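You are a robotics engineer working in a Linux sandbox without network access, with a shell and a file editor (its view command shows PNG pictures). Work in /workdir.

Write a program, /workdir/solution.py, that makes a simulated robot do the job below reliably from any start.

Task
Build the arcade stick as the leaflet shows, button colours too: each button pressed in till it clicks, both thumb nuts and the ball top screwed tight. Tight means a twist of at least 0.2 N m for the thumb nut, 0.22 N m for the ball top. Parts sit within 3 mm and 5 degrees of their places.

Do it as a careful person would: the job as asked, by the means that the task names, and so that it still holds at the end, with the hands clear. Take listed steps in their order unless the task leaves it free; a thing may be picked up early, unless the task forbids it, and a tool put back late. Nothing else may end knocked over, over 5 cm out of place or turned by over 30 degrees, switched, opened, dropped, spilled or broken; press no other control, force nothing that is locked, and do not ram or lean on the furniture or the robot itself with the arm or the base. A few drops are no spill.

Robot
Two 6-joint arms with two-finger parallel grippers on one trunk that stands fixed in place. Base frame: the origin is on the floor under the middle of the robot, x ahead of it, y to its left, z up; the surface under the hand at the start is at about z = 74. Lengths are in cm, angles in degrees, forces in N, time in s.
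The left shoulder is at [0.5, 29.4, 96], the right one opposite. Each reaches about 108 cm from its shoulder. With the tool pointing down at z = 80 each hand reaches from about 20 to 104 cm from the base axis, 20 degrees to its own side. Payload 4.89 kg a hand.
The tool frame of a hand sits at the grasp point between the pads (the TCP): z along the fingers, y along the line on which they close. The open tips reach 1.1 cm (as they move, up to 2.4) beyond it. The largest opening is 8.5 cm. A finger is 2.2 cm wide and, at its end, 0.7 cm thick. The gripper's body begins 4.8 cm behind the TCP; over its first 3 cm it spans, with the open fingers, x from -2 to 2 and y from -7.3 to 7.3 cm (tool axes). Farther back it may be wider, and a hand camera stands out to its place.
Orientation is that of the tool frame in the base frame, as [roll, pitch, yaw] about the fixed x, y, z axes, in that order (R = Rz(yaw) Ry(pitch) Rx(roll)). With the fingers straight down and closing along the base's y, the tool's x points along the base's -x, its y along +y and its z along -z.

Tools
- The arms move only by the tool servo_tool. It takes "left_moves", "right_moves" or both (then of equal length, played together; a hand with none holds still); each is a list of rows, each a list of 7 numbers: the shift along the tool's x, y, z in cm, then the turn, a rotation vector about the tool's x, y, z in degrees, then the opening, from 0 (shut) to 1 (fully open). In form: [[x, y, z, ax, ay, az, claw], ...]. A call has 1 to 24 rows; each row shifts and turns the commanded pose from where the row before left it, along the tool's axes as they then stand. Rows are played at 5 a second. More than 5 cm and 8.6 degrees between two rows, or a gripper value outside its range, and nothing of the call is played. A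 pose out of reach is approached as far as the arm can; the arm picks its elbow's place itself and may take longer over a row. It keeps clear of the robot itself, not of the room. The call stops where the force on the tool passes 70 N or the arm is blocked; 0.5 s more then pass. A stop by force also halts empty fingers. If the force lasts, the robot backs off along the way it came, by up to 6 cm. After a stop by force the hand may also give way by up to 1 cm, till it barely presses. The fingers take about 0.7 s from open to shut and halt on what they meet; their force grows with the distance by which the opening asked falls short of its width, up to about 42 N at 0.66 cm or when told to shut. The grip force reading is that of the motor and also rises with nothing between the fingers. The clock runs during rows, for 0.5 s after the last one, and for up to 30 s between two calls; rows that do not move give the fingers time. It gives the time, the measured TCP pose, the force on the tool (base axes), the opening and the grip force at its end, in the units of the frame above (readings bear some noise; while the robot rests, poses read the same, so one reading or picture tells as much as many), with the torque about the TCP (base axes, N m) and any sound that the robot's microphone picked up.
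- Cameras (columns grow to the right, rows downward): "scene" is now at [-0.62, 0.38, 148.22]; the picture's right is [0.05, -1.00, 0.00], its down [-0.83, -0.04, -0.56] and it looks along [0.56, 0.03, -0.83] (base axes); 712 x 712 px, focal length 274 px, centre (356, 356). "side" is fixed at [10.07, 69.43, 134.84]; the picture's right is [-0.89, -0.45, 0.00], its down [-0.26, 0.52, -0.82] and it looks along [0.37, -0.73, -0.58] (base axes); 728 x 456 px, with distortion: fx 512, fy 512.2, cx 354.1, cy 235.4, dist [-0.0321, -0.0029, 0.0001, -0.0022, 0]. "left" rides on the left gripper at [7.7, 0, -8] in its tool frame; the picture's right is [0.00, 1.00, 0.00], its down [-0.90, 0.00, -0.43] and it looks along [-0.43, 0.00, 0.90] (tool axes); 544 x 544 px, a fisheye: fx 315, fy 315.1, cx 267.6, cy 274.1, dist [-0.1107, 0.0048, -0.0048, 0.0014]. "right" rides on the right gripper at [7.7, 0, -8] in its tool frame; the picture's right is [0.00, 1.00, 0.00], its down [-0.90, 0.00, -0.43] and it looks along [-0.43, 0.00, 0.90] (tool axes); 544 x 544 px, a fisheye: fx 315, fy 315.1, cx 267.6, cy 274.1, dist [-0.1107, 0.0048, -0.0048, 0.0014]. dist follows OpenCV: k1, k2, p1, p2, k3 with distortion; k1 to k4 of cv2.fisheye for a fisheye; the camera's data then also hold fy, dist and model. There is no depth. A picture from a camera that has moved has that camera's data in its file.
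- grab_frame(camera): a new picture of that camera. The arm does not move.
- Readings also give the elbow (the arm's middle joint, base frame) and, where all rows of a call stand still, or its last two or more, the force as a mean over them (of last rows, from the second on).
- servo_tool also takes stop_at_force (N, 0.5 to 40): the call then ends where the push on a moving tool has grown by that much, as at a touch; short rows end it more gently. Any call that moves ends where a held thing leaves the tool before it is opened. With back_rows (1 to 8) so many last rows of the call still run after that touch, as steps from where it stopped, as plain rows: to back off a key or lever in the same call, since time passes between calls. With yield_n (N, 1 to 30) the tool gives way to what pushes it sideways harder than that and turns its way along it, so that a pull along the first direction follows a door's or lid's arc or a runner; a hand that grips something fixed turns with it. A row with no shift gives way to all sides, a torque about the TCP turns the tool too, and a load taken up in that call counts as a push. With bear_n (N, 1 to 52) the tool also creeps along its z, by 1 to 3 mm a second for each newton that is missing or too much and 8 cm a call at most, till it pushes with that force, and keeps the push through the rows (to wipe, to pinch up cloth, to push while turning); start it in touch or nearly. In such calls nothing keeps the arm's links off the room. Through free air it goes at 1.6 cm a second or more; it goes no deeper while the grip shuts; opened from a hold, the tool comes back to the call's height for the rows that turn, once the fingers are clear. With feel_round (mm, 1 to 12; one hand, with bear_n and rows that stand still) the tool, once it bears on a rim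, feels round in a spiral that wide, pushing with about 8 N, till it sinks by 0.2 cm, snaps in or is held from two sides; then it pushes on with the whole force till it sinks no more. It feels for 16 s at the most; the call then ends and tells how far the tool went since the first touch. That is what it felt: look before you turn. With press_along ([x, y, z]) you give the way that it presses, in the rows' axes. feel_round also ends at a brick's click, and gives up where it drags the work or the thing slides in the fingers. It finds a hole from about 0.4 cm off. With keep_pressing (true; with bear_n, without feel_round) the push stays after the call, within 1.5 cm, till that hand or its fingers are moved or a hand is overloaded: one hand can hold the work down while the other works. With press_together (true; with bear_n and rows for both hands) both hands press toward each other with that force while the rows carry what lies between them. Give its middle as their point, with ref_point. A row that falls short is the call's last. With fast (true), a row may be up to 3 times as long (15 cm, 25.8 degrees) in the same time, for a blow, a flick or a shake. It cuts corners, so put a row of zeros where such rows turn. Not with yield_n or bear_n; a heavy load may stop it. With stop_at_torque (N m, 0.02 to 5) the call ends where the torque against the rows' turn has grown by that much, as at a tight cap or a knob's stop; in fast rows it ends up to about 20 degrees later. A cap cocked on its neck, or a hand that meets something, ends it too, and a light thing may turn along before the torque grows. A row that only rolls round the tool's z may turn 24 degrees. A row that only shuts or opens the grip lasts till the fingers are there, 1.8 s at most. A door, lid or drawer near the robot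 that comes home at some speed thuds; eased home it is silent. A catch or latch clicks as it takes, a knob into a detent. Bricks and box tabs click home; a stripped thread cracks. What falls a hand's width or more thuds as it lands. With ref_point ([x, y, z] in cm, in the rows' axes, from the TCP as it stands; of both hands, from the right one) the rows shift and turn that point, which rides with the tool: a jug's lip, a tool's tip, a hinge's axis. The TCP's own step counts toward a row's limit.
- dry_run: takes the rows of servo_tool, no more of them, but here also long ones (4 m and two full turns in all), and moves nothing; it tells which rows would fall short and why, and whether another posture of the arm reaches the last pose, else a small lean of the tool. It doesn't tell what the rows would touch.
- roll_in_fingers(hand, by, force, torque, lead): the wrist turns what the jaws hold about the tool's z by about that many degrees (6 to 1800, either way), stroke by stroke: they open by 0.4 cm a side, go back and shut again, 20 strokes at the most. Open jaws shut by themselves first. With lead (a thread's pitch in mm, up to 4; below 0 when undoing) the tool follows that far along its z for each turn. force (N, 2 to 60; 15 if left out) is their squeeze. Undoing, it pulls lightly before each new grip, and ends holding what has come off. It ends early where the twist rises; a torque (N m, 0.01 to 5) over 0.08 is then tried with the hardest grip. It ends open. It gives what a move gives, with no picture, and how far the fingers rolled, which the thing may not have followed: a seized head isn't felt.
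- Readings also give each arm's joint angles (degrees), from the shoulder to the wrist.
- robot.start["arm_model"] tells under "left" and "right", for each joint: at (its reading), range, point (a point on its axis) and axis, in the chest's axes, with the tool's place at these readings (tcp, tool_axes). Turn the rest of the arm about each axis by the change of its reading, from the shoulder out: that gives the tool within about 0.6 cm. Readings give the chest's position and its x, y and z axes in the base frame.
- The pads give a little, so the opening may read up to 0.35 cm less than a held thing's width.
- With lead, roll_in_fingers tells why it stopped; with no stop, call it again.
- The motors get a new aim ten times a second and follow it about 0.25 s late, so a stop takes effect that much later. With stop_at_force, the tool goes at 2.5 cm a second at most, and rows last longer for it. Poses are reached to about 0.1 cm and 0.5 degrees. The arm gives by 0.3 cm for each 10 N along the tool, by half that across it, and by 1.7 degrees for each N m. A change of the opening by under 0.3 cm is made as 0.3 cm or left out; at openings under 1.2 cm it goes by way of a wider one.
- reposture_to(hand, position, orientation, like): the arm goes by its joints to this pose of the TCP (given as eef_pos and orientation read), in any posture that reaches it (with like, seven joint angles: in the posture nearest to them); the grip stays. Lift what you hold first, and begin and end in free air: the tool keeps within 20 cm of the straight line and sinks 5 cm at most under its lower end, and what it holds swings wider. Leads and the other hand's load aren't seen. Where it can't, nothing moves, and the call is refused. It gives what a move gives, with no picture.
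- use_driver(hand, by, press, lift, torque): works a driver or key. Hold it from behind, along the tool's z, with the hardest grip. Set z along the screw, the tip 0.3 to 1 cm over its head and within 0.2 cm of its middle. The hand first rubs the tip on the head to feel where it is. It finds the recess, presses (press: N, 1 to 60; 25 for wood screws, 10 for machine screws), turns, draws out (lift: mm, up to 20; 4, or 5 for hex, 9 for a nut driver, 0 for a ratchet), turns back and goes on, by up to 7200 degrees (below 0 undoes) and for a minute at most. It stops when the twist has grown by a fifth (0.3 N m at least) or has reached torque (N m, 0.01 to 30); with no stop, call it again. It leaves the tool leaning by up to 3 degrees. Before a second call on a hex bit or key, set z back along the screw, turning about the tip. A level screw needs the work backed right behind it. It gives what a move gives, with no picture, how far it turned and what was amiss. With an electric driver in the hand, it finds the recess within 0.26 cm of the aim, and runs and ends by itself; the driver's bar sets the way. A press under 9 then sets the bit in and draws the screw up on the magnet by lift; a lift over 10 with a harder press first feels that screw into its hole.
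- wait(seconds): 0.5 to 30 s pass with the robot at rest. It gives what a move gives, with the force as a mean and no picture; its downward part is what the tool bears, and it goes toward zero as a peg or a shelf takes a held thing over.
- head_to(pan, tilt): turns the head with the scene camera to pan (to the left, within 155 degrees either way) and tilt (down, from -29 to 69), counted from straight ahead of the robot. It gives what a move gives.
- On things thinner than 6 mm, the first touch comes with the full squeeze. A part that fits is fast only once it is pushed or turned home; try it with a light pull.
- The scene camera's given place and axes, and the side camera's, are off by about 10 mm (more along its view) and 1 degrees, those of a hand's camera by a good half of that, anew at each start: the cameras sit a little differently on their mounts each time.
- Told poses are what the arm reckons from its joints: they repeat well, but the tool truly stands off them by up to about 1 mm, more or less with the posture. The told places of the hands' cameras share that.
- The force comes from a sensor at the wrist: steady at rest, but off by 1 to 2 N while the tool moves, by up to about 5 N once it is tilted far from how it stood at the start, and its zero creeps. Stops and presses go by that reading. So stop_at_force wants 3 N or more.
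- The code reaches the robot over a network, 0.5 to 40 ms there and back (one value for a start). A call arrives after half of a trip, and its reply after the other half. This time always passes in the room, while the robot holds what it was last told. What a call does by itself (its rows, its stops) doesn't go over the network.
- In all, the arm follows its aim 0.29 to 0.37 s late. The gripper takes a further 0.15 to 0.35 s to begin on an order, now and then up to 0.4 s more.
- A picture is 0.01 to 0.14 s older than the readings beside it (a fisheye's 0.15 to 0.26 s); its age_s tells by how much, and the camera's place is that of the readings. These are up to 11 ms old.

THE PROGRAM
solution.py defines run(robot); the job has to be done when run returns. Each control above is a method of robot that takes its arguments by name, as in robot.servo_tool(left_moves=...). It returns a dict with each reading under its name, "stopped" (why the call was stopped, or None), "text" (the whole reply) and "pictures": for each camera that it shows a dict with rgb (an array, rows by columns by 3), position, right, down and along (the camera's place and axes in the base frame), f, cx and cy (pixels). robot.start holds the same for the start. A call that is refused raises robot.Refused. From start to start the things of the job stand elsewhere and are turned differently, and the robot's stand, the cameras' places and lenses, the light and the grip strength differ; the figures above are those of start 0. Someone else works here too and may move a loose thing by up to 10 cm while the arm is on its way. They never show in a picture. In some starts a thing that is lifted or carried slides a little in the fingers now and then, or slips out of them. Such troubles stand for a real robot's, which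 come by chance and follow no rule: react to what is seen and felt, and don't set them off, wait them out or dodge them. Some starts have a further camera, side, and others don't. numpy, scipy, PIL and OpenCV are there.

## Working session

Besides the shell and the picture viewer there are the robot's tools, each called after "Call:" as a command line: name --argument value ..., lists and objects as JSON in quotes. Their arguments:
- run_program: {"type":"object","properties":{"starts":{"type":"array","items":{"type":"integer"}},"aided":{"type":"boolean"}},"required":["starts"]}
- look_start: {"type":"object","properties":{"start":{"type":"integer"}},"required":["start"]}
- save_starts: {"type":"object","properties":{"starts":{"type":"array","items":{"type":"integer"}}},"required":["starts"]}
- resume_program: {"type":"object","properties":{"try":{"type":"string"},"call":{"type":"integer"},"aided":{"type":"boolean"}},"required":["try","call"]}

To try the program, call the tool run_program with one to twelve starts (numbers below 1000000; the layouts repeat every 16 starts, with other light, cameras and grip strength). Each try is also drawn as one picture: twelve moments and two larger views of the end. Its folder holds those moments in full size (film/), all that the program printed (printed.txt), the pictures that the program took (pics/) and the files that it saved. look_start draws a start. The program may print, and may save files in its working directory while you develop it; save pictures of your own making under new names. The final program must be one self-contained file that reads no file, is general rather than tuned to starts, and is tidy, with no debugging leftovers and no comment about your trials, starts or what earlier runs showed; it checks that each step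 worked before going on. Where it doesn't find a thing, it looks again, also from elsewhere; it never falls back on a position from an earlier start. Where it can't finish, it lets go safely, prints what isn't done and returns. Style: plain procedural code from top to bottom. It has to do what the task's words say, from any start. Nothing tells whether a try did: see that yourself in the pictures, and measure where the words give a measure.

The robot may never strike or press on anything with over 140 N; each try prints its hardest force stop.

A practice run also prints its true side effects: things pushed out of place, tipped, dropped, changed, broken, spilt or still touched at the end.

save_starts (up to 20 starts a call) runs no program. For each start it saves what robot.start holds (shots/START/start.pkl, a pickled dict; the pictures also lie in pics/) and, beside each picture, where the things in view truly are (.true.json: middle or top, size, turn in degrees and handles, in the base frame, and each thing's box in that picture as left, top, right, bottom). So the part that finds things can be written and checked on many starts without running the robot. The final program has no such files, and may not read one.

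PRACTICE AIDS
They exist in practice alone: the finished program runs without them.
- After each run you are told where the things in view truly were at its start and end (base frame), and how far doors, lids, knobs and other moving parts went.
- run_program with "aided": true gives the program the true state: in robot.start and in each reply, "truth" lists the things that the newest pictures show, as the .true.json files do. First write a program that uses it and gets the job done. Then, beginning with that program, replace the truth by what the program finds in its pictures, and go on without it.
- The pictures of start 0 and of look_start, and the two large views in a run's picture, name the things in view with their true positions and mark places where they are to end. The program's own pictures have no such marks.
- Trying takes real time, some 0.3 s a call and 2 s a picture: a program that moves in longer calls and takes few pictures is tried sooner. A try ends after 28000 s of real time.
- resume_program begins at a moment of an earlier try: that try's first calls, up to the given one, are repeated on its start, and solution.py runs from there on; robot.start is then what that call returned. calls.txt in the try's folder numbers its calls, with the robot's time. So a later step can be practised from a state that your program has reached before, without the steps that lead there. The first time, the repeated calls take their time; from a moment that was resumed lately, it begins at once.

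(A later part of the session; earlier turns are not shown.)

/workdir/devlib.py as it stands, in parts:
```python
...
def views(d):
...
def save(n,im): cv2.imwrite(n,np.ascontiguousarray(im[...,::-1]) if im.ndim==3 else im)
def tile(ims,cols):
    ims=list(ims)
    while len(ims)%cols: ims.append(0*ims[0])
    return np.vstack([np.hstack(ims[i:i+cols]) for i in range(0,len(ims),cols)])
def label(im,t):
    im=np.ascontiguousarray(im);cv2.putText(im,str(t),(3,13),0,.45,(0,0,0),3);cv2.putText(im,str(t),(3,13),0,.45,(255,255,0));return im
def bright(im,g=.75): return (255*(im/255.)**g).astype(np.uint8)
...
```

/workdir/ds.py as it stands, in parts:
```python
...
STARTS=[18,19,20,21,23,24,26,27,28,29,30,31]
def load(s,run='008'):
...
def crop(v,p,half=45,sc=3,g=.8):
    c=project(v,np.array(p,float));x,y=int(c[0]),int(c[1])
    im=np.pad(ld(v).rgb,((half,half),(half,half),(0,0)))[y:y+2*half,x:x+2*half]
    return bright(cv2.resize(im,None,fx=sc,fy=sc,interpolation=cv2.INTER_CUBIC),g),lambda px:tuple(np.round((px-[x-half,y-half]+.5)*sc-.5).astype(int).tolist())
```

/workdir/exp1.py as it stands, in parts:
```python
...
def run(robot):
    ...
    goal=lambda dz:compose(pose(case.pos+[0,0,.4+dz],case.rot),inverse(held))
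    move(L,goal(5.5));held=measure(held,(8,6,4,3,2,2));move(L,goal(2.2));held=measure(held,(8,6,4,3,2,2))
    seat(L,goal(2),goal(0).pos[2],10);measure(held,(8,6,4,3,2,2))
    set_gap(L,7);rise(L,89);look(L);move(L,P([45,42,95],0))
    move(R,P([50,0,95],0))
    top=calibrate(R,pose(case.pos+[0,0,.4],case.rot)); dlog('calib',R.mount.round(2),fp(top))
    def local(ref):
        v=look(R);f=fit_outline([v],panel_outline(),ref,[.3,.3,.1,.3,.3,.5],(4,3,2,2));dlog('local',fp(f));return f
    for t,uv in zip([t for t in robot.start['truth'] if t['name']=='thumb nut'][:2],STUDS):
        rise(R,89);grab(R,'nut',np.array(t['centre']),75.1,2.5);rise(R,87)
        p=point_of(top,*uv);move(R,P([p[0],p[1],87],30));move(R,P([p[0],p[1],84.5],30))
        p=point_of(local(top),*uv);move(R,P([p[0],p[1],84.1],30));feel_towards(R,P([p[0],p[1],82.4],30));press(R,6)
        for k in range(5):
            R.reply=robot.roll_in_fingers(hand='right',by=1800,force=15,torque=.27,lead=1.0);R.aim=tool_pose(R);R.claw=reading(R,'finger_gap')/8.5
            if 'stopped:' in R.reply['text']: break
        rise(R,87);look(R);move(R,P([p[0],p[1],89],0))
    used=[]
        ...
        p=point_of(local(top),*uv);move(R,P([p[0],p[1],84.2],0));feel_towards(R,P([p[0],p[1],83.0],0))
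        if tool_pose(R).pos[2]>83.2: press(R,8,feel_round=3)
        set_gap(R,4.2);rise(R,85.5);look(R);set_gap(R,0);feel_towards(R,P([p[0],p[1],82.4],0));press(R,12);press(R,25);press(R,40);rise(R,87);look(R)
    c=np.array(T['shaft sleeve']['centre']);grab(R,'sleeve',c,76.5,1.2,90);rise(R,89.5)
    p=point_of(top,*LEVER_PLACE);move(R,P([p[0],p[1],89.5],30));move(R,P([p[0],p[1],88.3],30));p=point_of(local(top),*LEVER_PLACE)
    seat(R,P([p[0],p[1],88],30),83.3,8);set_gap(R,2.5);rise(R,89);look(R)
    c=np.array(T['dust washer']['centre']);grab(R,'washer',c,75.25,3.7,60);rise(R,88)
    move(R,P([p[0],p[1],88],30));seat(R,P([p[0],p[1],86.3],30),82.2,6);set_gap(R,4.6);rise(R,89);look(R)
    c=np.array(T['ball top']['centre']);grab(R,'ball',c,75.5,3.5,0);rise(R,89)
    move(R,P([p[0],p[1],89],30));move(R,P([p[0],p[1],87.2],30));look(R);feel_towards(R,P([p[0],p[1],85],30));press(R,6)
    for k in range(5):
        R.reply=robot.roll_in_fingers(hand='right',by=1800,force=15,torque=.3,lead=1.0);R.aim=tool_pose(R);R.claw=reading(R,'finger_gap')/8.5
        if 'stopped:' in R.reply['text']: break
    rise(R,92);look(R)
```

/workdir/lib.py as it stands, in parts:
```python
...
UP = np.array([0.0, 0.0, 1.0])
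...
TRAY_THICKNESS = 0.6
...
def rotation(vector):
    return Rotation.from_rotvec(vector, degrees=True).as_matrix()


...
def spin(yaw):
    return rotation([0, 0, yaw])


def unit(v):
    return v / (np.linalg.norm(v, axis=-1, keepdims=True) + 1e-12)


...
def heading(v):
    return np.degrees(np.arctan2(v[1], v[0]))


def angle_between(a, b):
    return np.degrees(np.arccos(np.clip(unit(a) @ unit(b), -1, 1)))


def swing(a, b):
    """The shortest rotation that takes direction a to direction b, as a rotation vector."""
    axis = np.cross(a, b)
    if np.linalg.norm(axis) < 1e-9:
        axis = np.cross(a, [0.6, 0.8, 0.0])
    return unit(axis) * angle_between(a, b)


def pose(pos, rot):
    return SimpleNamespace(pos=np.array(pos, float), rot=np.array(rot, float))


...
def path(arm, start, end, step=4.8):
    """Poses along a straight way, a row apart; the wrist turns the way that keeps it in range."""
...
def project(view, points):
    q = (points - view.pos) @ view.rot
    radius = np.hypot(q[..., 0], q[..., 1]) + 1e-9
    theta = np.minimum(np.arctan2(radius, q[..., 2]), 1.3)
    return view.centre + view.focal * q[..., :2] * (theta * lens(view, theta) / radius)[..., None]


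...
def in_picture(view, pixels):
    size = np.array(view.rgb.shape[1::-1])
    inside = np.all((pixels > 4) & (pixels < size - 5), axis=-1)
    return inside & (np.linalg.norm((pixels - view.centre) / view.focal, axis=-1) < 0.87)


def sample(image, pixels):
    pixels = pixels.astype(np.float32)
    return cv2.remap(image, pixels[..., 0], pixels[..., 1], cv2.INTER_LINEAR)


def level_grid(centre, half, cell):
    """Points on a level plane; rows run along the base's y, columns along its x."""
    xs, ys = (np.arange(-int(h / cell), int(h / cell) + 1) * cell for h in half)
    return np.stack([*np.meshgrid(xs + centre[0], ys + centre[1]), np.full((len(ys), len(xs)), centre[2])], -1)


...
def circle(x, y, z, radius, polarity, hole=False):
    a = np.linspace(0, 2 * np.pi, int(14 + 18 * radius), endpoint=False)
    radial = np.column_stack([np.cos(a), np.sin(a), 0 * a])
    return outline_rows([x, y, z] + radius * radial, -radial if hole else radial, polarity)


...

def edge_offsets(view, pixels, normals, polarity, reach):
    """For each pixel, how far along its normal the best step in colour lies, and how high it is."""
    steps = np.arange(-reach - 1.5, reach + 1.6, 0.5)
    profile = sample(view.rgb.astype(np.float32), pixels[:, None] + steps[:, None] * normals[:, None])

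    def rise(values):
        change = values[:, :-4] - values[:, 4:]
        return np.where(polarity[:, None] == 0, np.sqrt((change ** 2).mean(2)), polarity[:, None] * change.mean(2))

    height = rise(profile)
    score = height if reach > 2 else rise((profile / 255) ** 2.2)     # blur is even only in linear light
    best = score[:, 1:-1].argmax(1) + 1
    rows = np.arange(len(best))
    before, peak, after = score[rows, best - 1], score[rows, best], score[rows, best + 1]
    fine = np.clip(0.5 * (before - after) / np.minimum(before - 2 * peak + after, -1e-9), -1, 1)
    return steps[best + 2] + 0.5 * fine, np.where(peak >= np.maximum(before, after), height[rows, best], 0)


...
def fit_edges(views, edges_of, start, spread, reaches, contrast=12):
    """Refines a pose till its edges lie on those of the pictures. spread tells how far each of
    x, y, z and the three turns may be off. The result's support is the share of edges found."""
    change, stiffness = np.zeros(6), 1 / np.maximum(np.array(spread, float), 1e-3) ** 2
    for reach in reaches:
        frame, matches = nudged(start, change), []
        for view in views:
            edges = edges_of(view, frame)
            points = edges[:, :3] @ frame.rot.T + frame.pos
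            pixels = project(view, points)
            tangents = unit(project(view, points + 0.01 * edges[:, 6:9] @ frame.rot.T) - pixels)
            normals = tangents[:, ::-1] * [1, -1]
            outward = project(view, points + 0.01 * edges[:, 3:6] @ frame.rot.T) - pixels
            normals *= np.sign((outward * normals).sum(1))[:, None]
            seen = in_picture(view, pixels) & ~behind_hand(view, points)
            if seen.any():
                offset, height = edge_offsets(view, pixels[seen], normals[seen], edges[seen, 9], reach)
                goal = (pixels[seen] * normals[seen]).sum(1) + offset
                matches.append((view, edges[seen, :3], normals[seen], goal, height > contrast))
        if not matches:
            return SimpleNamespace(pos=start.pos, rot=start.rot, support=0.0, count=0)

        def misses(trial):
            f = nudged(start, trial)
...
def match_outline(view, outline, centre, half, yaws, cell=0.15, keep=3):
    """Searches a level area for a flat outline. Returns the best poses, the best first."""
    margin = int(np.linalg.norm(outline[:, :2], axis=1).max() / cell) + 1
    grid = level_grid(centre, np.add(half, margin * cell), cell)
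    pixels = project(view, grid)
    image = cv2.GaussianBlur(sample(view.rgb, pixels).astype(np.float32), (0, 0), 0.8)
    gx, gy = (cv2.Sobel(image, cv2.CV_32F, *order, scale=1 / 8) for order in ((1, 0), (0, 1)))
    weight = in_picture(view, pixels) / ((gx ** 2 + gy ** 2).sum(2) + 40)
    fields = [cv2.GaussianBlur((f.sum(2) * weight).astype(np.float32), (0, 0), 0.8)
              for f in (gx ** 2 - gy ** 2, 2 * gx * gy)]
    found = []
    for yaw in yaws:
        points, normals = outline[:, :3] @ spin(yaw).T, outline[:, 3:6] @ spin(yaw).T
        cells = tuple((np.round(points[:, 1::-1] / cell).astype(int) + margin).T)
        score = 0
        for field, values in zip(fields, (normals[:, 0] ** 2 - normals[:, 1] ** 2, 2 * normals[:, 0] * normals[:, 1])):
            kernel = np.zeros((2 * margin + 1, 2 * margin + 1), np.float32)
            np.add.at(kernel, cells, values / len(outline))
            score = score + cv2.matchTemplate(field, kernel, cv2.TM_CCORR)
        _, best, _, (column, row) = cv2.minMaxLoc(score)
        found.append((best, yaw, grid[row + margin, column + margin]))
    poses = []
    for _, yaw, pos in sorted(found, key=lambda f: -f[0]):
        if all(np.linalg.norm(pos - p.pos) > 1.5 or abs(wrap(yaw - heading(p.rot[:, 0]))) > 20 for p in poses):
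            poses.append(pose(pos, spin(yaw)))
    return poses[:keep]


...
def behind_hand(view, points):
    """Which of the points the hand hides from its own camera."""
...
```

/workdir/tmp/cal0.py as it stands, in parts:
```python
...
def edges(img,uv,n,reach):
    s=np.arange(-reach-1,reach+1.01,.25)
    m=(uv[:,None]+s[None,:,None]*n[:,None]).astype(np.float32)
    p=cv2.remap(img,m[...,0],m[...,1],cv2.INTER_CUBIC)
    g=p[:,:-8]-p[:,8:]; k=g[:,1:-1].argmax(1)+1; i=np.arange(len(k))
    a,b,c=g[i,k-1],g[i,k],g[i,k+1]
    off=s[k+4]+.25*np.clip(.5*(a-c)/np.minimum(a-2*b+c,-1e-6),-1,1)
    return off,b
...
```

View /workdir/tmp/a.png

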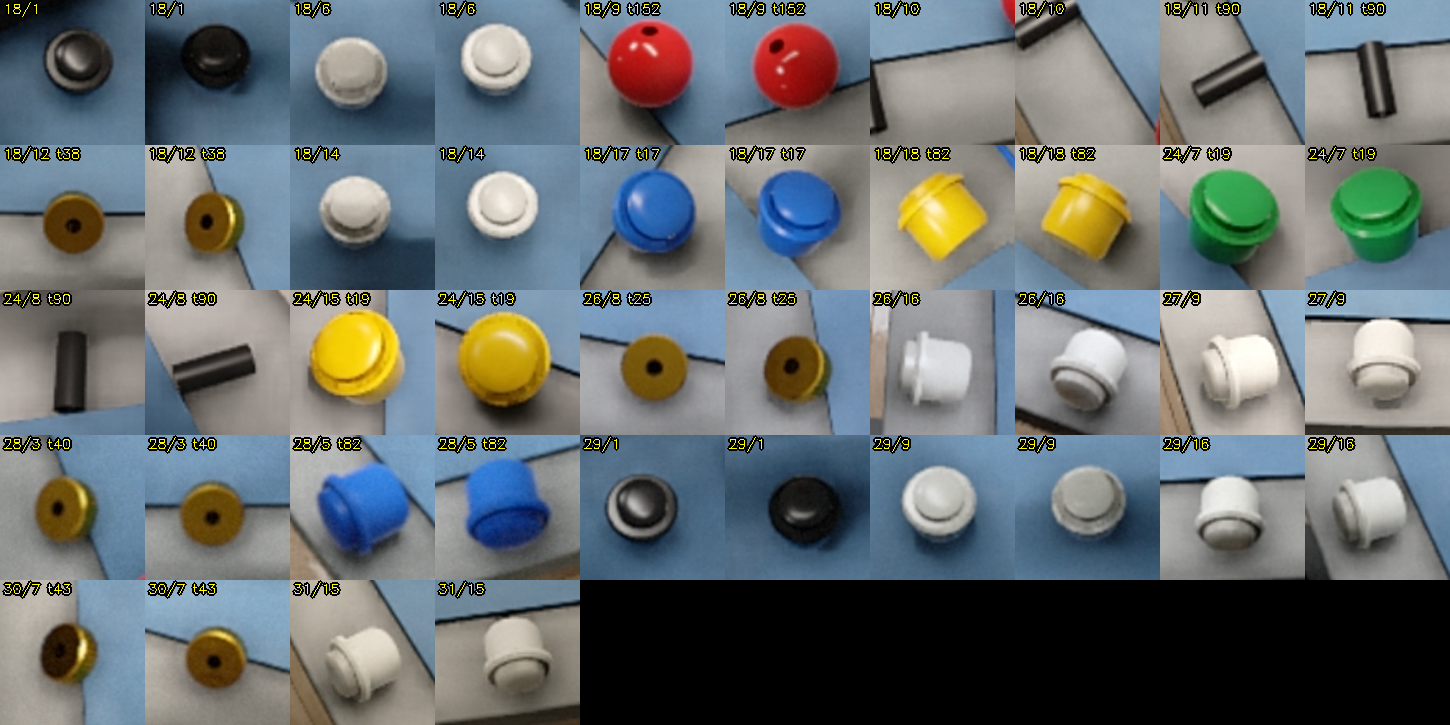

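```bash
cd /workdir && cat > src/45_round.py <<'E'
# ---------------------------------------------------------------- round parts
# A round part's frame lies in its middle, with z along its axis. Its profile lists (z, radius)
# from the bottom up; rims and holes are the circles on it that show as edges.

def round_part(name, profile, rims, holes=()):
    return SimpleNamespace(name=name, profile=np.array(profile), radius=max(r for _, r in profile),
                           rims=[profile[i] for i in rims], holes=holes)


BIG_BUTTON = round_part("button", [(-1.4, 1.35), (-1.2, 1.46), (0.6, 1.46), (0.6, 1.7), (0.88, 1.7), (0.88, 1.25), (1.27, 1.25), (1.4, 0.6)], [0, 3, 4, 5, 6])
SMALL_BUTTON = round_part("small button", [(-1.4, 1.05), (-1.2, 1.16), (0.6, 1.16), (0.6, 1.38), (0.88, 1.38), (0.88, 0.98), (1.27, 0.98), (1.4, 0.5)], [0, 3, 4, 5, 6])
NUT = round_part("thumb nut", [(-0.7, 0.6), (-0.25, 0.6), (-0.25, 1.25), (0.7, 1.25)], [0, 2, 3], [(0.7, 0.3)])
SLEEVE = round_part("sleeve", [(-1.6, 0.63), (1.6, 0.63)], [0, 1], [(1.6, 0.48), (-1.6, 0.48)])
WASHER = round_part("washer", [(-0.1, 1.85), (0.1, 1.85)], [0, 1], [(0.1, 0.72)])
BALL = round_part("ball top", [(1.75 * np.sin(a), 1.75 * np.cos(a)) for a in np.linspace(-1.25, 1.55, 12)], [])


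def round_edges(shape):
    """A function that gives the part's visible edges for a view and a pose."""
    circles = [circle(0, 0, z, r, 0) for z, r in [*shape.rims, *shape.holes]]
    heights, radii = shape.profile.T

    def edges_of(view, frame):
        eye = (view.pos - frame.pos) @ frame.rot
        if shape is BALL:
            sine, facing = shape.radius / np.linalg.norm(eye), rotation(swing(UP, eye))
            rows = circle(0, 0, shape.radius * sine, shape.radius * np.sqrt(1 - sine ** 2), 0)
            return np.column_stack([(rows[:, :9].reshape(-1, 3) @ facing.T).reshape(-1, 9), rows[:, 9]])
        rows = list(circles)
        for (z0, r0), (z1, r1) in zip(shape.profile, shape.profile[1:]):
            if r0 == r1 and np.hypot(*eye[:2]) > 2 * r0:
                for side in (1, -1):
                    outward = spin(heading(eye) + side * np.degrees(np.arccos(r0 / np.hypot(*eye[:2]))))[:, 0]
                    count = int((z1 - z0) * np.hypot(*unit(eye)[:2]) / 0.2)
                    rows += [[*(r0 * outward + z * UP), *outward, *UP, 0] for z in np.linspace(z0, z1, count + 2)[1:-1]]
        rows = np.vstack(rows)
        sight = rows[:, None, :3] + unit(eye - rows[:, None, :3]) * np.geomspace(0.08, 4, 28)[:, None]
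        inside = np.interp(sight[..., 2], heights, radii, 0, 0) - np.hypot(sight[..., 0], sight[..., 1])
        return rows[(inside < 0.02).all(1)]

    return edges_of


def resting_height(shape, axis):
    """How high the part's middle is over its lowest point when its axis points this way."""
    return (shape.profile @ [-axis[2], np.hypot(*axis[:2])]).max()


def projected_edges(view, edges, frame):
    """The edge points in the picture, their outward normals there, and which of them are in sight."""
    points = edges[:, :3] @ frame.rot.T + frame.pos
    pixels = project(view, points)
    normals = unit(project(view, points + 0.01 * edges[:, 6:9] @ frame.rot.T) - pixels)[:, ::-1] * [1, -1]
    outward = project(view, points + 0.01 * edges[:, 3:6] @ frame.rot.T) - pixels
    normals *= np.where((outward * normals).sum(1) < 0, -1, 1)[:, None]
    return pixels, normals, in_picture(view, pixels) & ~behind_hand(view, points)


def edge_field(image):
    """Edge direction at each pixel as a complex number of twice its angle; weak edges count less."""
    image = cv2.GaussianBlur(image.astype(np.float32), (0, 0), 0.8)
    gx, gy = (cv2.Sobel(image, cv2.CV_32F, *order, scale=1 / 8) for order in ((1, 0), (0, 1)))
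    weight = 1 / ((gx ** 2 + gy ** 2).sum(2) + 40)
    real, imaginary = (cv2.GaussianBlur(f.sum(2) * weight, (0, 0), 0.8) for f in (gx ** 2 - gy ** 2, 2 * gx * gy))
    return real + 1j * imaginary


def fit_round(views, shape, near, tray, reach=1.2):
    """The pose in which this part, resting near that place, best explains the pictures."""
    edges_of, fields = round_edges(shape), [edge_field(view.rgb) for view in views]
    lifts = (-TRAY_THICKNESS, -0.3, 0.0) + {WASHER.name: (1.0,), BALL.name: (0.3,)}.get(shape.name, ())
    shifts = np.vstack([level_grid([0, 0, lift], (reach, reach), 0.13).reshape(-1, 3) for lift in lifts])
    tilts = {BALL.name: (0,), WASHER.name: (0, 20), SLEEVE.name: (0, 75, 90)}.get(shape.name, (0, 20, 40, 62, 83, 140, 180))
    guesses = []
    for tilt in tilts:
        for azimuth in np.linspace(0, 360, 1 + int(20 * np.sin(np.radians(tilt))), endpoint=False):
            rot = spin(azimuth) @ rotation([0, tilt, 0])
            frame, score = pose([near[0], near[1], tray + resting_height(shape, rot[:, 2])], rot), 0
            for view, field in zip(views, fields):
                pixels, normals, seen = projected_edges(view, edges_of(view, frame), frame)
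                moved = project(view, frame.pos + shifts) - project(view, frame.pos)
                at = np.clip(np.round(pixels[seen] + moved[:, None]).astype(int), 0, len(field) - 1)
                score = score + (field[at[..., 1], at[..., 0]] @ (normals[seen] @ [1, -1j]) ** 2).real - 0.2 * seen.sum()
            guesses.append((score.max(), pose(frame.pos + shifts[score.argmax()], rot)))
    fits = [fit_edges(views, edges_of, guess, [0.3, 0.3, 0.3, 10, 10, 10], (4, 3, 3, 2, 2))
            for _, guess in sorted(guesses, key=lambda g: -g[0])[:4]]
    for fit in fits:
        fit.shape, fit.score = shape, fit.count * (2 - 1 / max(fit.support, 0.01))
    return max(fits, key=lambda fit: fit.score)
E
python3 - <<'E'
s=open('/workdir/src/30_camera.py').read()
old=s[s.index("            points = edges[:, :3] @ frame.rot.T + frame.pos\n            pixels = project(view, points)"):s.index("            if seen.any():")]
s=s.replace(old,"            pixels, normals, seen = projected_edges(view, edges, frame)\n")
r=open('/workdir/src/45_round.py').read()
blk=r[r.index("def projected_edges"):r.index("def fit_round")]
r=r.replace(blk,'')
s=s.replace("def edge_offsets",blk+"def edge_offsets")
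old=s[s.index("    image = cv2.GaussianBlur(sample(view.rgb, pixels).astype"):s.index("    found = []\n    for yaw")]
s=s.replace(old,"    field = edge_field(sample(view.rgb, pixels)) * in_picture(view, pixels)\n")
old=s[s.index("        score = 0\n        for field, values"):s.index("        _, best, _, (column, row)")]
s=s.replace(old,"""        kernel = np.zeros((2 * margin + 1, 2 * margin + 1), complex)
        np.add.at(kernel, cells, (normals[:, :2] @ [1, 1j]) ** 2)
        score = sum(cv2.matchTemplate(np.float32(part(field)), np.float32(part(kernel)), cv2.TM_CCORR)
                    for part in (np.real, np.imag))
""")
open('/workdir/src/30_camera.py','w').write(s);open('/workdir/src/45_round.py','w').write(r)
E
cat src/[1-8]*.py > lib.py; cat >> ds.py <<'E'
def shape_of(name):
    return {'button':BIG_BUTTON,'nut':NUT,'sleeve':SLEEVE,'washer':WASHER,'top':BALL}[name.split()[-1]]
def overlay(v,edges_of,f,half=44,sc=3,txt=''):
    im,to=crop(v,f.pos,half,sc);im=np.ascontiguousarray(im)
    px,n,seen=projected_edges(v,edges_of(v,f),f)
    for q in px[seen]: cv2.circle(im,to(q),1,(255,0,255),-1)
    return label(im[::-1,::-1],txt)
def tilt(f): return angle_between(f.rot[:,2],UP)
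E
OMP_NUM_THREADS=1 python3 - <<'E'
from ds import *
import time
ims=[]
for s,ks in[(18,[1,6,9,11,12,17,18]),(24,[0,7,8,15]),(26,[16]),(28,[3,5]),(31,[15,0,1,2])]:
    D=load(s)
    for k in ks:
        p=D.pairs[k];t=p.truth;[ld(v) for v in p.views];t0=time.time()
        f=fit_round(p.views,shape_of(t['name']) if t else SMALL_BUTTON,p.at,74.6)
        print(s,k,t and t['name'],t and (f.pos-t['centre']).round(2),t and t['tilt'],'t%.0f sup %.2f n%d %.1fs'%(tilt(f),f.support,f.count,time.time()-t0))
        for v in p.views: ims.append(overlay(v,round_edges(f.shape),f,40,3,'%d/%d'%(s,k)))
save('tmp/a.png',tile(ims,6))
E
```

```text
18 1 None None None t9 sup 0.46 n97 1.4s
18 6 None None None t4 sup 0.69 n147 1.4s
18 9 ball top [-0.03 -0.02  0.  ] 152 t0 sup 0.99 n89 0.1s
18 11 shaft sleeve [-0.1  -0.03  0.13] 90 t92 sup 0.84 n152 0.7s
18 12 thumb nut [ 0.01 -0.06  0.01] 38 t34 sup 0.69 n106 1.1s
18 17 blue arcade button [-0.06  0.02  0.09] 17 t18 sup 0.67 n172 1.5s
18 18 yellow arcade button [ 0.01 -0.    0.02] 82 t78 sup 0.72 n185 1.3s
24 0 thumb nut [-0.04 -0.12  0.02] 0 t8 sup 0.66 n101 0.9s
24 7 green arcade button [-0.   -0.04 -0.06] 19 t19 sup 0.68 n187 1.4s
24 8 shaft sleeve [-0.09  0.    0.09] 90 t88 sup 0.83 n150 0.7s
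24 15 yellow arcade button [-0.07 -0.06 -0.02] 19 t18 sup 0.74 n182 1.4s
26 16 None None None t83 sup 0.57 n142 1.2s
28 3 thumb nut [-0.05  0.07 -0.  ] 40 t38 sup 0.70 n105 1.0s
28 5 blue arcade button [-0.06  0.01 -0.13] 82 t83 sup 0.55 n159 1.4s
31 15 None None None t91 sup 0.44 n111 1.2s
31 0 thumb nut [ 0.04 -0.1  -0.09] 0 t8 sup 0.66 n101 0.7s
31 1 ball top [ 0.09 -0.01 -0.03] 0 t0 sup 0.99 n89 0.1s
31 2 shaft sleeve [ 0.09 -0.04 -0.06] 0 t1 sup 0.58 n85 0.4s
```

View /workdir/tmp/a.png

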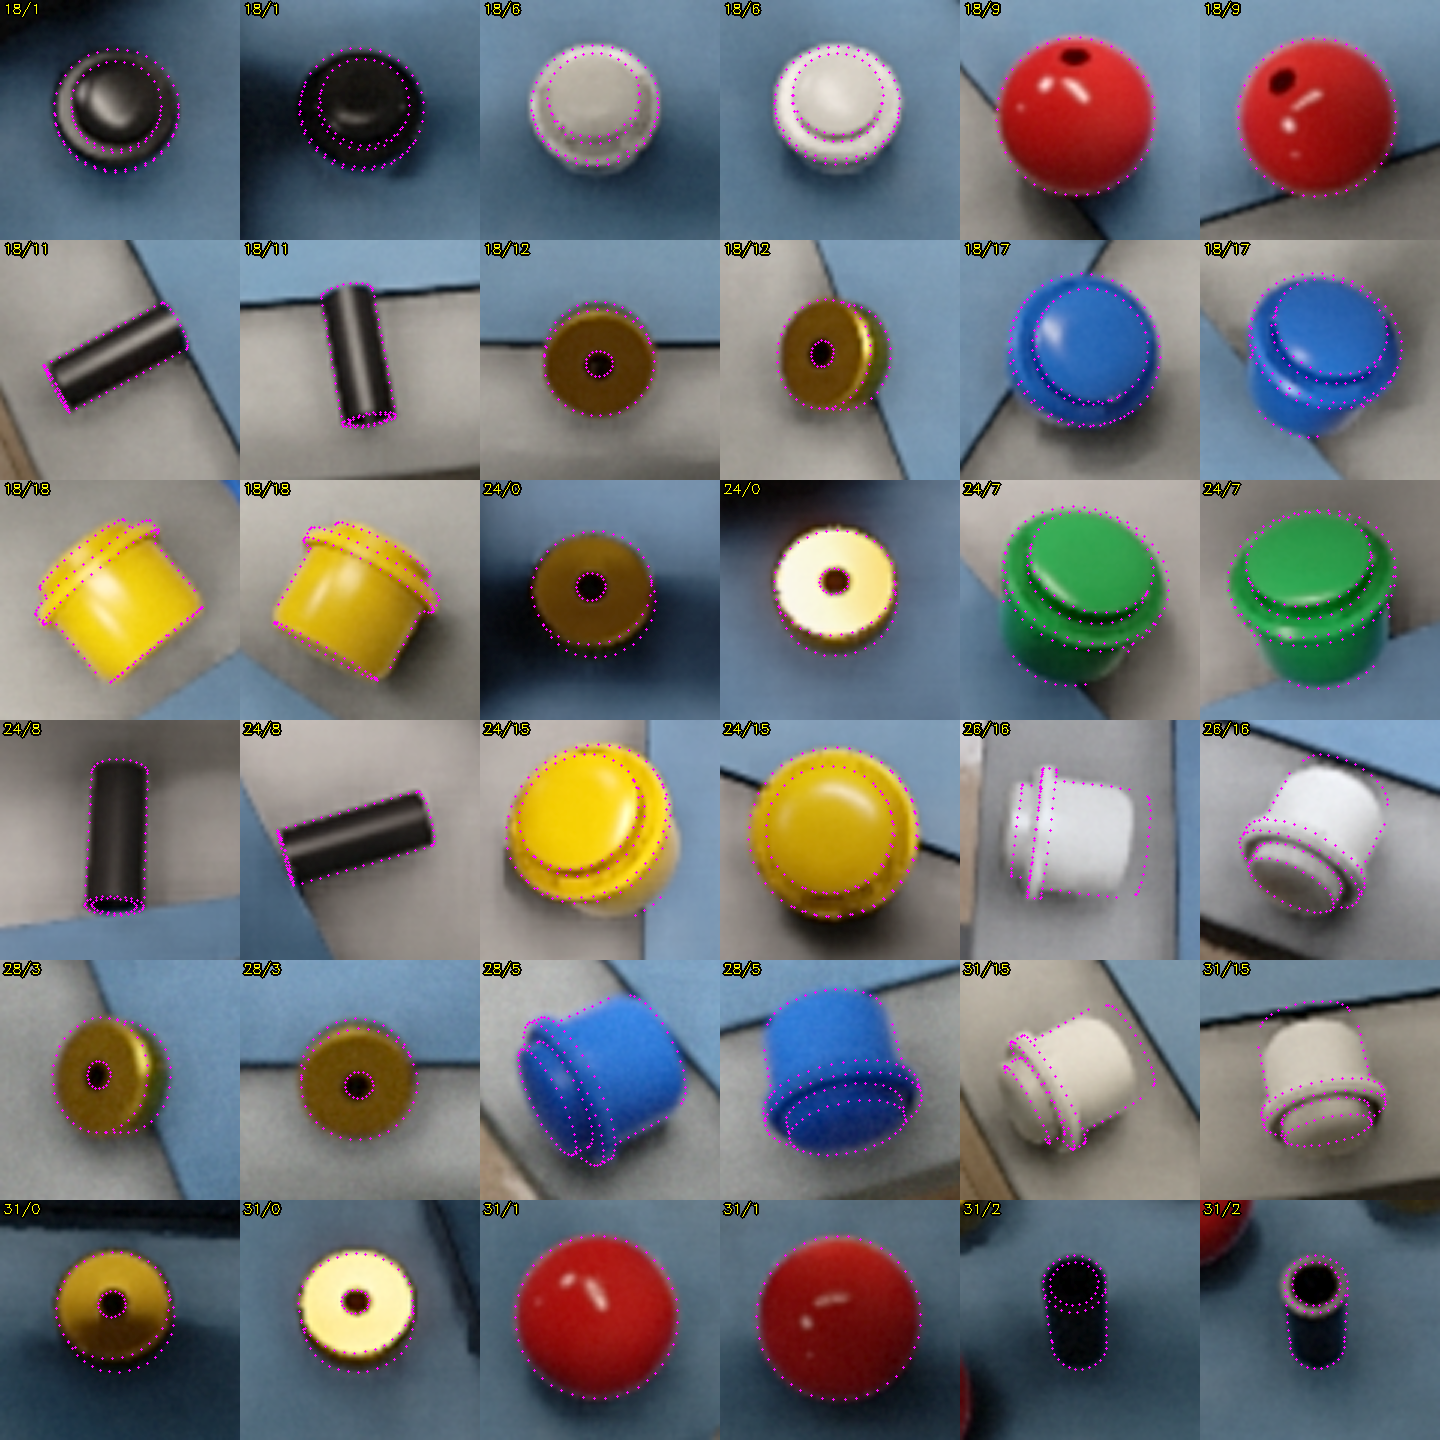

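```bash
cd /workdir && cat > tmp/prof.py <<'E'
import sys; sys.path.insert(0,'/workdir')
from ds import *
import lib
def B(p):
    zb,rb,r,zf,rf,zf2,rf2,rc,zc,zt=p
    return round_part('b',[(zb,rb),(zb+.15,r),(zf,r),(zf,rf),(zf2,rf),(zf2,rc),(zc,rc),(zt,rc/2)],[0,3,4,5,6])
def N(p):
    zb,rb,z1,r,z2,rt,rh=p
    return round_part('n',[(zb,rb),(z1,rb),(z1,r),(z2,r),(.7,rt)],[0,2,4],[(.7,rh)])
def S(p): return round_part('s',[(-p[0],p[1]),(p[0],p[1])],[0,1],[(p[0],p[2]),(-p[0],p[2])])
def W(p): return round_part('w',[(-.1,p[0]),(.1,p[0])],[1],[(.1,p[1])])
which=sys.argv[1]
build,p,free={'big':(B,[-1.4,1.38,1.46,.6,1.7,.88,1.7,1.25,1.22,1.4],[0,1,2,3,4,5,7,8]),
 'small':(B,[-1.2,1.08,1.16,.4,1.38,.68,1.38,.98,1.02,1.2],[0,1,2,3,4,5,7,8]),
 'nut':(N,[-.7,.6,-.1,1.25,.6,1.2,.3],[2,3,5,6]),'sleeve':(S,[1.6,.63,.48],[0,1,2]),'washer':(W,[1.85,.72],[0,1])}[which]
p=np.array(p,float);inst=[]
for s in STARTS:
    D=load(s);n=0
    for q in D.pairs:
        t=q.truth;name=t['name'] if t else 'small'
        if not {'big':'button','small':'small','nut':'nut','sleeve':'sleeve','washer':'washer'}[which] in name: continue
        if t and t['tilt']<5 and which=='big':
            n+=1
            if n>1: continue
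        if not t and (q.at[0]>60 or q.at[1]>20 or q.at[0]<20): continue
        [ld(v) for v in q.views];sh=build(p);sh.name={'sleeve':'sleeve','washer':'washer'}.get(which,'x')
        f=fit_round(q.views,sh,q.at,74.6)
        if f.support>.45:
            up=(t['tilt']<3) if t else tilt(f)<12
            inst.append([q.views,pose(f.pos,np.eye(3)) if up else f,up,t])
print(len(inst),sum(i[2] for i in inst))
def score(p,refit=False):
    e=round_edges(build(p));tot=0;sup=[]
    for i in inst:
        if refit:
            f=fit_edges(i[0],e,i[1],[.3,.3,.3]+[.01 if i[2] else 10]*3,(3,2,2));i[1]=f;sup.append(f.support)
        c=n=0
        for v in i[0]:
            px,nn,seen=projected_edges(v,e(v,i[1]),i[1]);o,h=edge_offsets(v,px,nn,np.zeros(len(px)),2)
            c+=(np.exp(-o**2/2/.6**2)*(h>10)).sum();n+=len(px)
        tot+=c/n*(1 if i[2] else 2)
    return (tot,np.mean(sup),np.min(sup)) if refit else tot
for it in range(4):
    print(np.round(score(p,True),3),p.round(3).tolist())
    for k in free:
        st=[-.06,-.025,0,.025,.06] if it<2 else [-.025,-.01,0,.01,.025]
        p[k]+=st[int(np.argmax([score(p+d*np.eye(len(p))[k]) for d in st]))]
print(np.round(score(p,True),3),p.round(3).tolist())
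print('z up',np.round([i[1].pos[2] for i in inst if i[2]],2))
print('tilted',[(round(tilt(i[1])),i[3] and i[3]['tilt'],round(i[1].pos[2],2),i[3] and i[3]['centre'][2]) for i in inst if not i[2]])
E
export OMP_NUM_THREADS=1; (python3 tmp/prof.py big; python3 tmp/prof.py sleeve; python3 tmp/prof.py washer) > tmp/o1 2>&1 & (python3 tmp/prof.py small; python3 tmp/prof.py nut) > tmp/o2 2>&1; wait; cat tmp/o1 tmp/o2 | sed 's/np.float64//g'
```

```text
18 11
[12.183  0.599  0.471] [-1.4, 1.38, 1.46, 0.6, 1.7, 0.88, 1.7, 1.25, 1.22, 1.4]
[14.182  0.675  0.512] [-1.4, 1.355, 1.46, 0.66, 1.7, 0.82, 1.7, 1.25, 1.28, 1.4]
[15.411  0.715  0.558] [-1.375, 1.355, 1.46, 0.72, 1.7, 0.76, 1.7, 1.25, 1.28, 1.4]
[15.545  0.715  0.563] [-1.35, 1.355, 1.46, 0.73, 1.7, 0.75, 1.7, 1.25, 1.27, 1.4]
[15.537  0.713  0.566] [-1.34, 1.355, 1.46, 0.73, 1.7, 0.75, 1.7, 1.25, 1.26, 1.4]
z up [76.06 76.01 76.02 76.06 76.17 75.94 76.04 75.98 76.05 76.07 76.09]
tilted [(17, 17, (75.76), 75.7), (76, 82, (75.58), 75.6), (20, 19, (75.81), 75.8), (18, 19, (75.86), 75.8), (17, 18, (75.78), 75.7), (87, 82, (75.39), 75.6), (17, 17, (75.63), 75.7)]
12 10
[7.856 0.661 0.541] [1.6, 0.63, 0.48]
[8.593 0.684 0.568] [1.6, 0.655, 0.505]
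[8.587 0.683 0.561] [1.6, 0.655, 0.505]
[8.56  0.683 0.561] [1.6, 0.655, 0.505]
[8.581 0.684 0.561] [1.6, 0.655, 0.505]
z up [76.1  76.21 76.14 76.21 76.07 76.12 75.61 76.16 76.15 76.15]
tilted [(91, 90, (74.72), 74.6), (88, 90, (74.65), 74.6)]
12 12
[6.363 0.649 0.582] [1.85, 0.72]
[7.34  0.678 0.575] [1.875, 0.695]
[7.977 0.723 0.669] [1.9, 0.72]
[7.988 0.725 0.676] [1.9, 0.71]
[7.986 0.724 0.669] [1.9, 0.71]
z up [75.78 75.69 75.8  75.71 75.79 75.81 75.67 75.73 75.65 75.66 75.79 75.73]
tilted []
36 30
[19.54   0.578  0.362] [-1.2, 1.08, 1.16, 0.4, 1.38, 0.68, 1.38, 0.98, 1.02, 1.2]
[20.791  0.611  0.428] [-1.225, 1.055, 1.16, 0.46, 1.405, 0.655, 1.38, 0.955, 1.08, 1.2]
[21.15   0.622  0.429] [-1.25, 1.03, 1.16, 0.52, 1.405, 0.655, 1.38, 0.955, 1.14, 1.2]
[21.39   0.623  0.395] [-1.26, 1.005, 1.16, 0.545, 1.395, 0.655, 1.38, 0.955, 1.165, 1.2]
[22.057  0.645  0.423] [-1.27, 0.98, 1.15, 0.57, 1.395, 0.63, 1.38, 0.945, 1.165, 1.2]
z up [75.92 75.84 75.91 75.32 75.88 75.94 75.91 76.   75.88 75.79 75.8  75.72
 75.91 75.95 76.   75.94 75.93 75.74 75.86 75.92 75.85 75.83 75.86 75.85
 75.88 75.8  75.92 75.74 75.99 75.79]
tilted [(13, None, (75.66), None), (87, None, (75.22), None), (88, None, (75.24), None), (11, None, (75.7), None), (84, None, (75.26), None), (86, None, (75.29), None)]
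24 18
[15.788  0.665  0.497] [-0.7, 0.6, -0.1, 1.25, 0.6, 1.2, 0.3]
[19.289  0.782  0.651] [-0.7, 0.6, -0.16, 1.31, 0.6, 1.2, 0.325]
[19.91   0.793  0.628] [-0.7, 0.6, -0.22, 1.31, 0.6, 1.2, 0.325]
[20.526  0.799  0.603] [-0.7, 0.6, -0.245, 1.32, 0.6, 1.19, 0.335]
[20.5    0.804  0.592] [-0.7, 0.6, -0.235, 1.33, 0.6, 1.19, 0.335]
z up [75.25 75.14 75.28 75.24 75.14 75.27 75.22 75.35 75.27 75.23 75.23 75.29
 75.16 75.27 75.23 75.27 75.22 75.22]
tilted [(36, 38, (75.03), 75.0), (36, 37, (75.05), 75.0), (6, 7, (74.68), 74.8), (22, 25, (74.98), 74.9), (35, 40, (74.93), 75.0), (44, 43, (75.11), 75.1)]
```

```bash
cd /workdir && OMP_NUM_THREADS=1 python3 - <<'E'
from ds import *
import lib
SM=round_part('b',[(-1.25,1.05),(-1.1,1.16),(.45,1.16),(.45,1.39),(.7,1.39),(.7,.95),(1.1,.95),(1.25,.5)],[0,3,4,5,6])
ims=[]
def side(v,f):
    z=f.rot[:,2];x=unit(np.cross(z,v.pos-f.pos));g=level_grid([0,0,0],(2.2,2.2),1/80)
    P=f.pos+g[...,:1]*x-g[...,1:2]*z;px=project(v,P).astype(np.float32)
    im=bright(cv2.remap(v.rgb,px[...,0],px[...,1],cv2.INTER_CUBIC));h=len(im)//2
    for k in np.arange(-2,2.1,.5):
        for c in (0,h,2*h): cv2.line(im,(c-4,int(h+k*80)),(c+4,int(h+k*80)),(255,0,255));cv2.line(im,(int(h+k*80),c-4),(int(h+k*80),c+4),(255,0,255))
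    return label(im,'%.0f'%angle_between(z,v.pos-f.pos))
for s,k,sh in[(18,18,BIG_BUTTON),(26,16,SM),(29,16,SM),(31,15,SM)]:
    p=load(s).pairs[k];[ld(v) for v in p.views];f=fit_round(p.views,sh,p.at,74.6);print(tilt(f),f.support,f.pos)
    ims+=[side(v,f) for v in p.views][:2 if s==18 else 1]
V=views('runs/007_start0')
ims.append(side(ld(V[24]),pose([45.6,21.7,75.85],spin(-20)@rotation([90,0,0]))))
for k,sh,z in[(26,NUT,-2.25),(37,BIG_BUTTON,-2.45)]:
    v=ld(V[k]);f=fit_edges([v],round_edges(sh),pose(v.tool.pos+[0,0,z],np.eye(3)),[.2,.2,.02,.1,.1,.1],(4,3,2,2));print(f.support,(f.pos-v.tool.pos)@v.tool.rot)
    ims.append(cv2.resize(overlay(v,round_edges(sh),f,56,4),(353,353),interpolation=cv2.INTER_AREA))
save('tmp/a.png',tile(ims,4))
E
```

```text
78.47321286175115 0.7198443579766537 [ 68.81474118 -28.00380048  75.61635006]
82.80998967624711 0.673469387755102 [21.08938847  3.96290477 75.15155508]
82.00463771142961 0.6129032258064516 [ 21.48725247 -16.03744905  75.23310067]
83.71043075244808 0.5863453815261044 [ 31.11029647 -14.28161816  75.24750047]
0.5142857142857142 [-0.03837414 -0.0222914   2.24756496]
0.12903225806451613 [-0.02629671  0.03013931  2.44921667]
```

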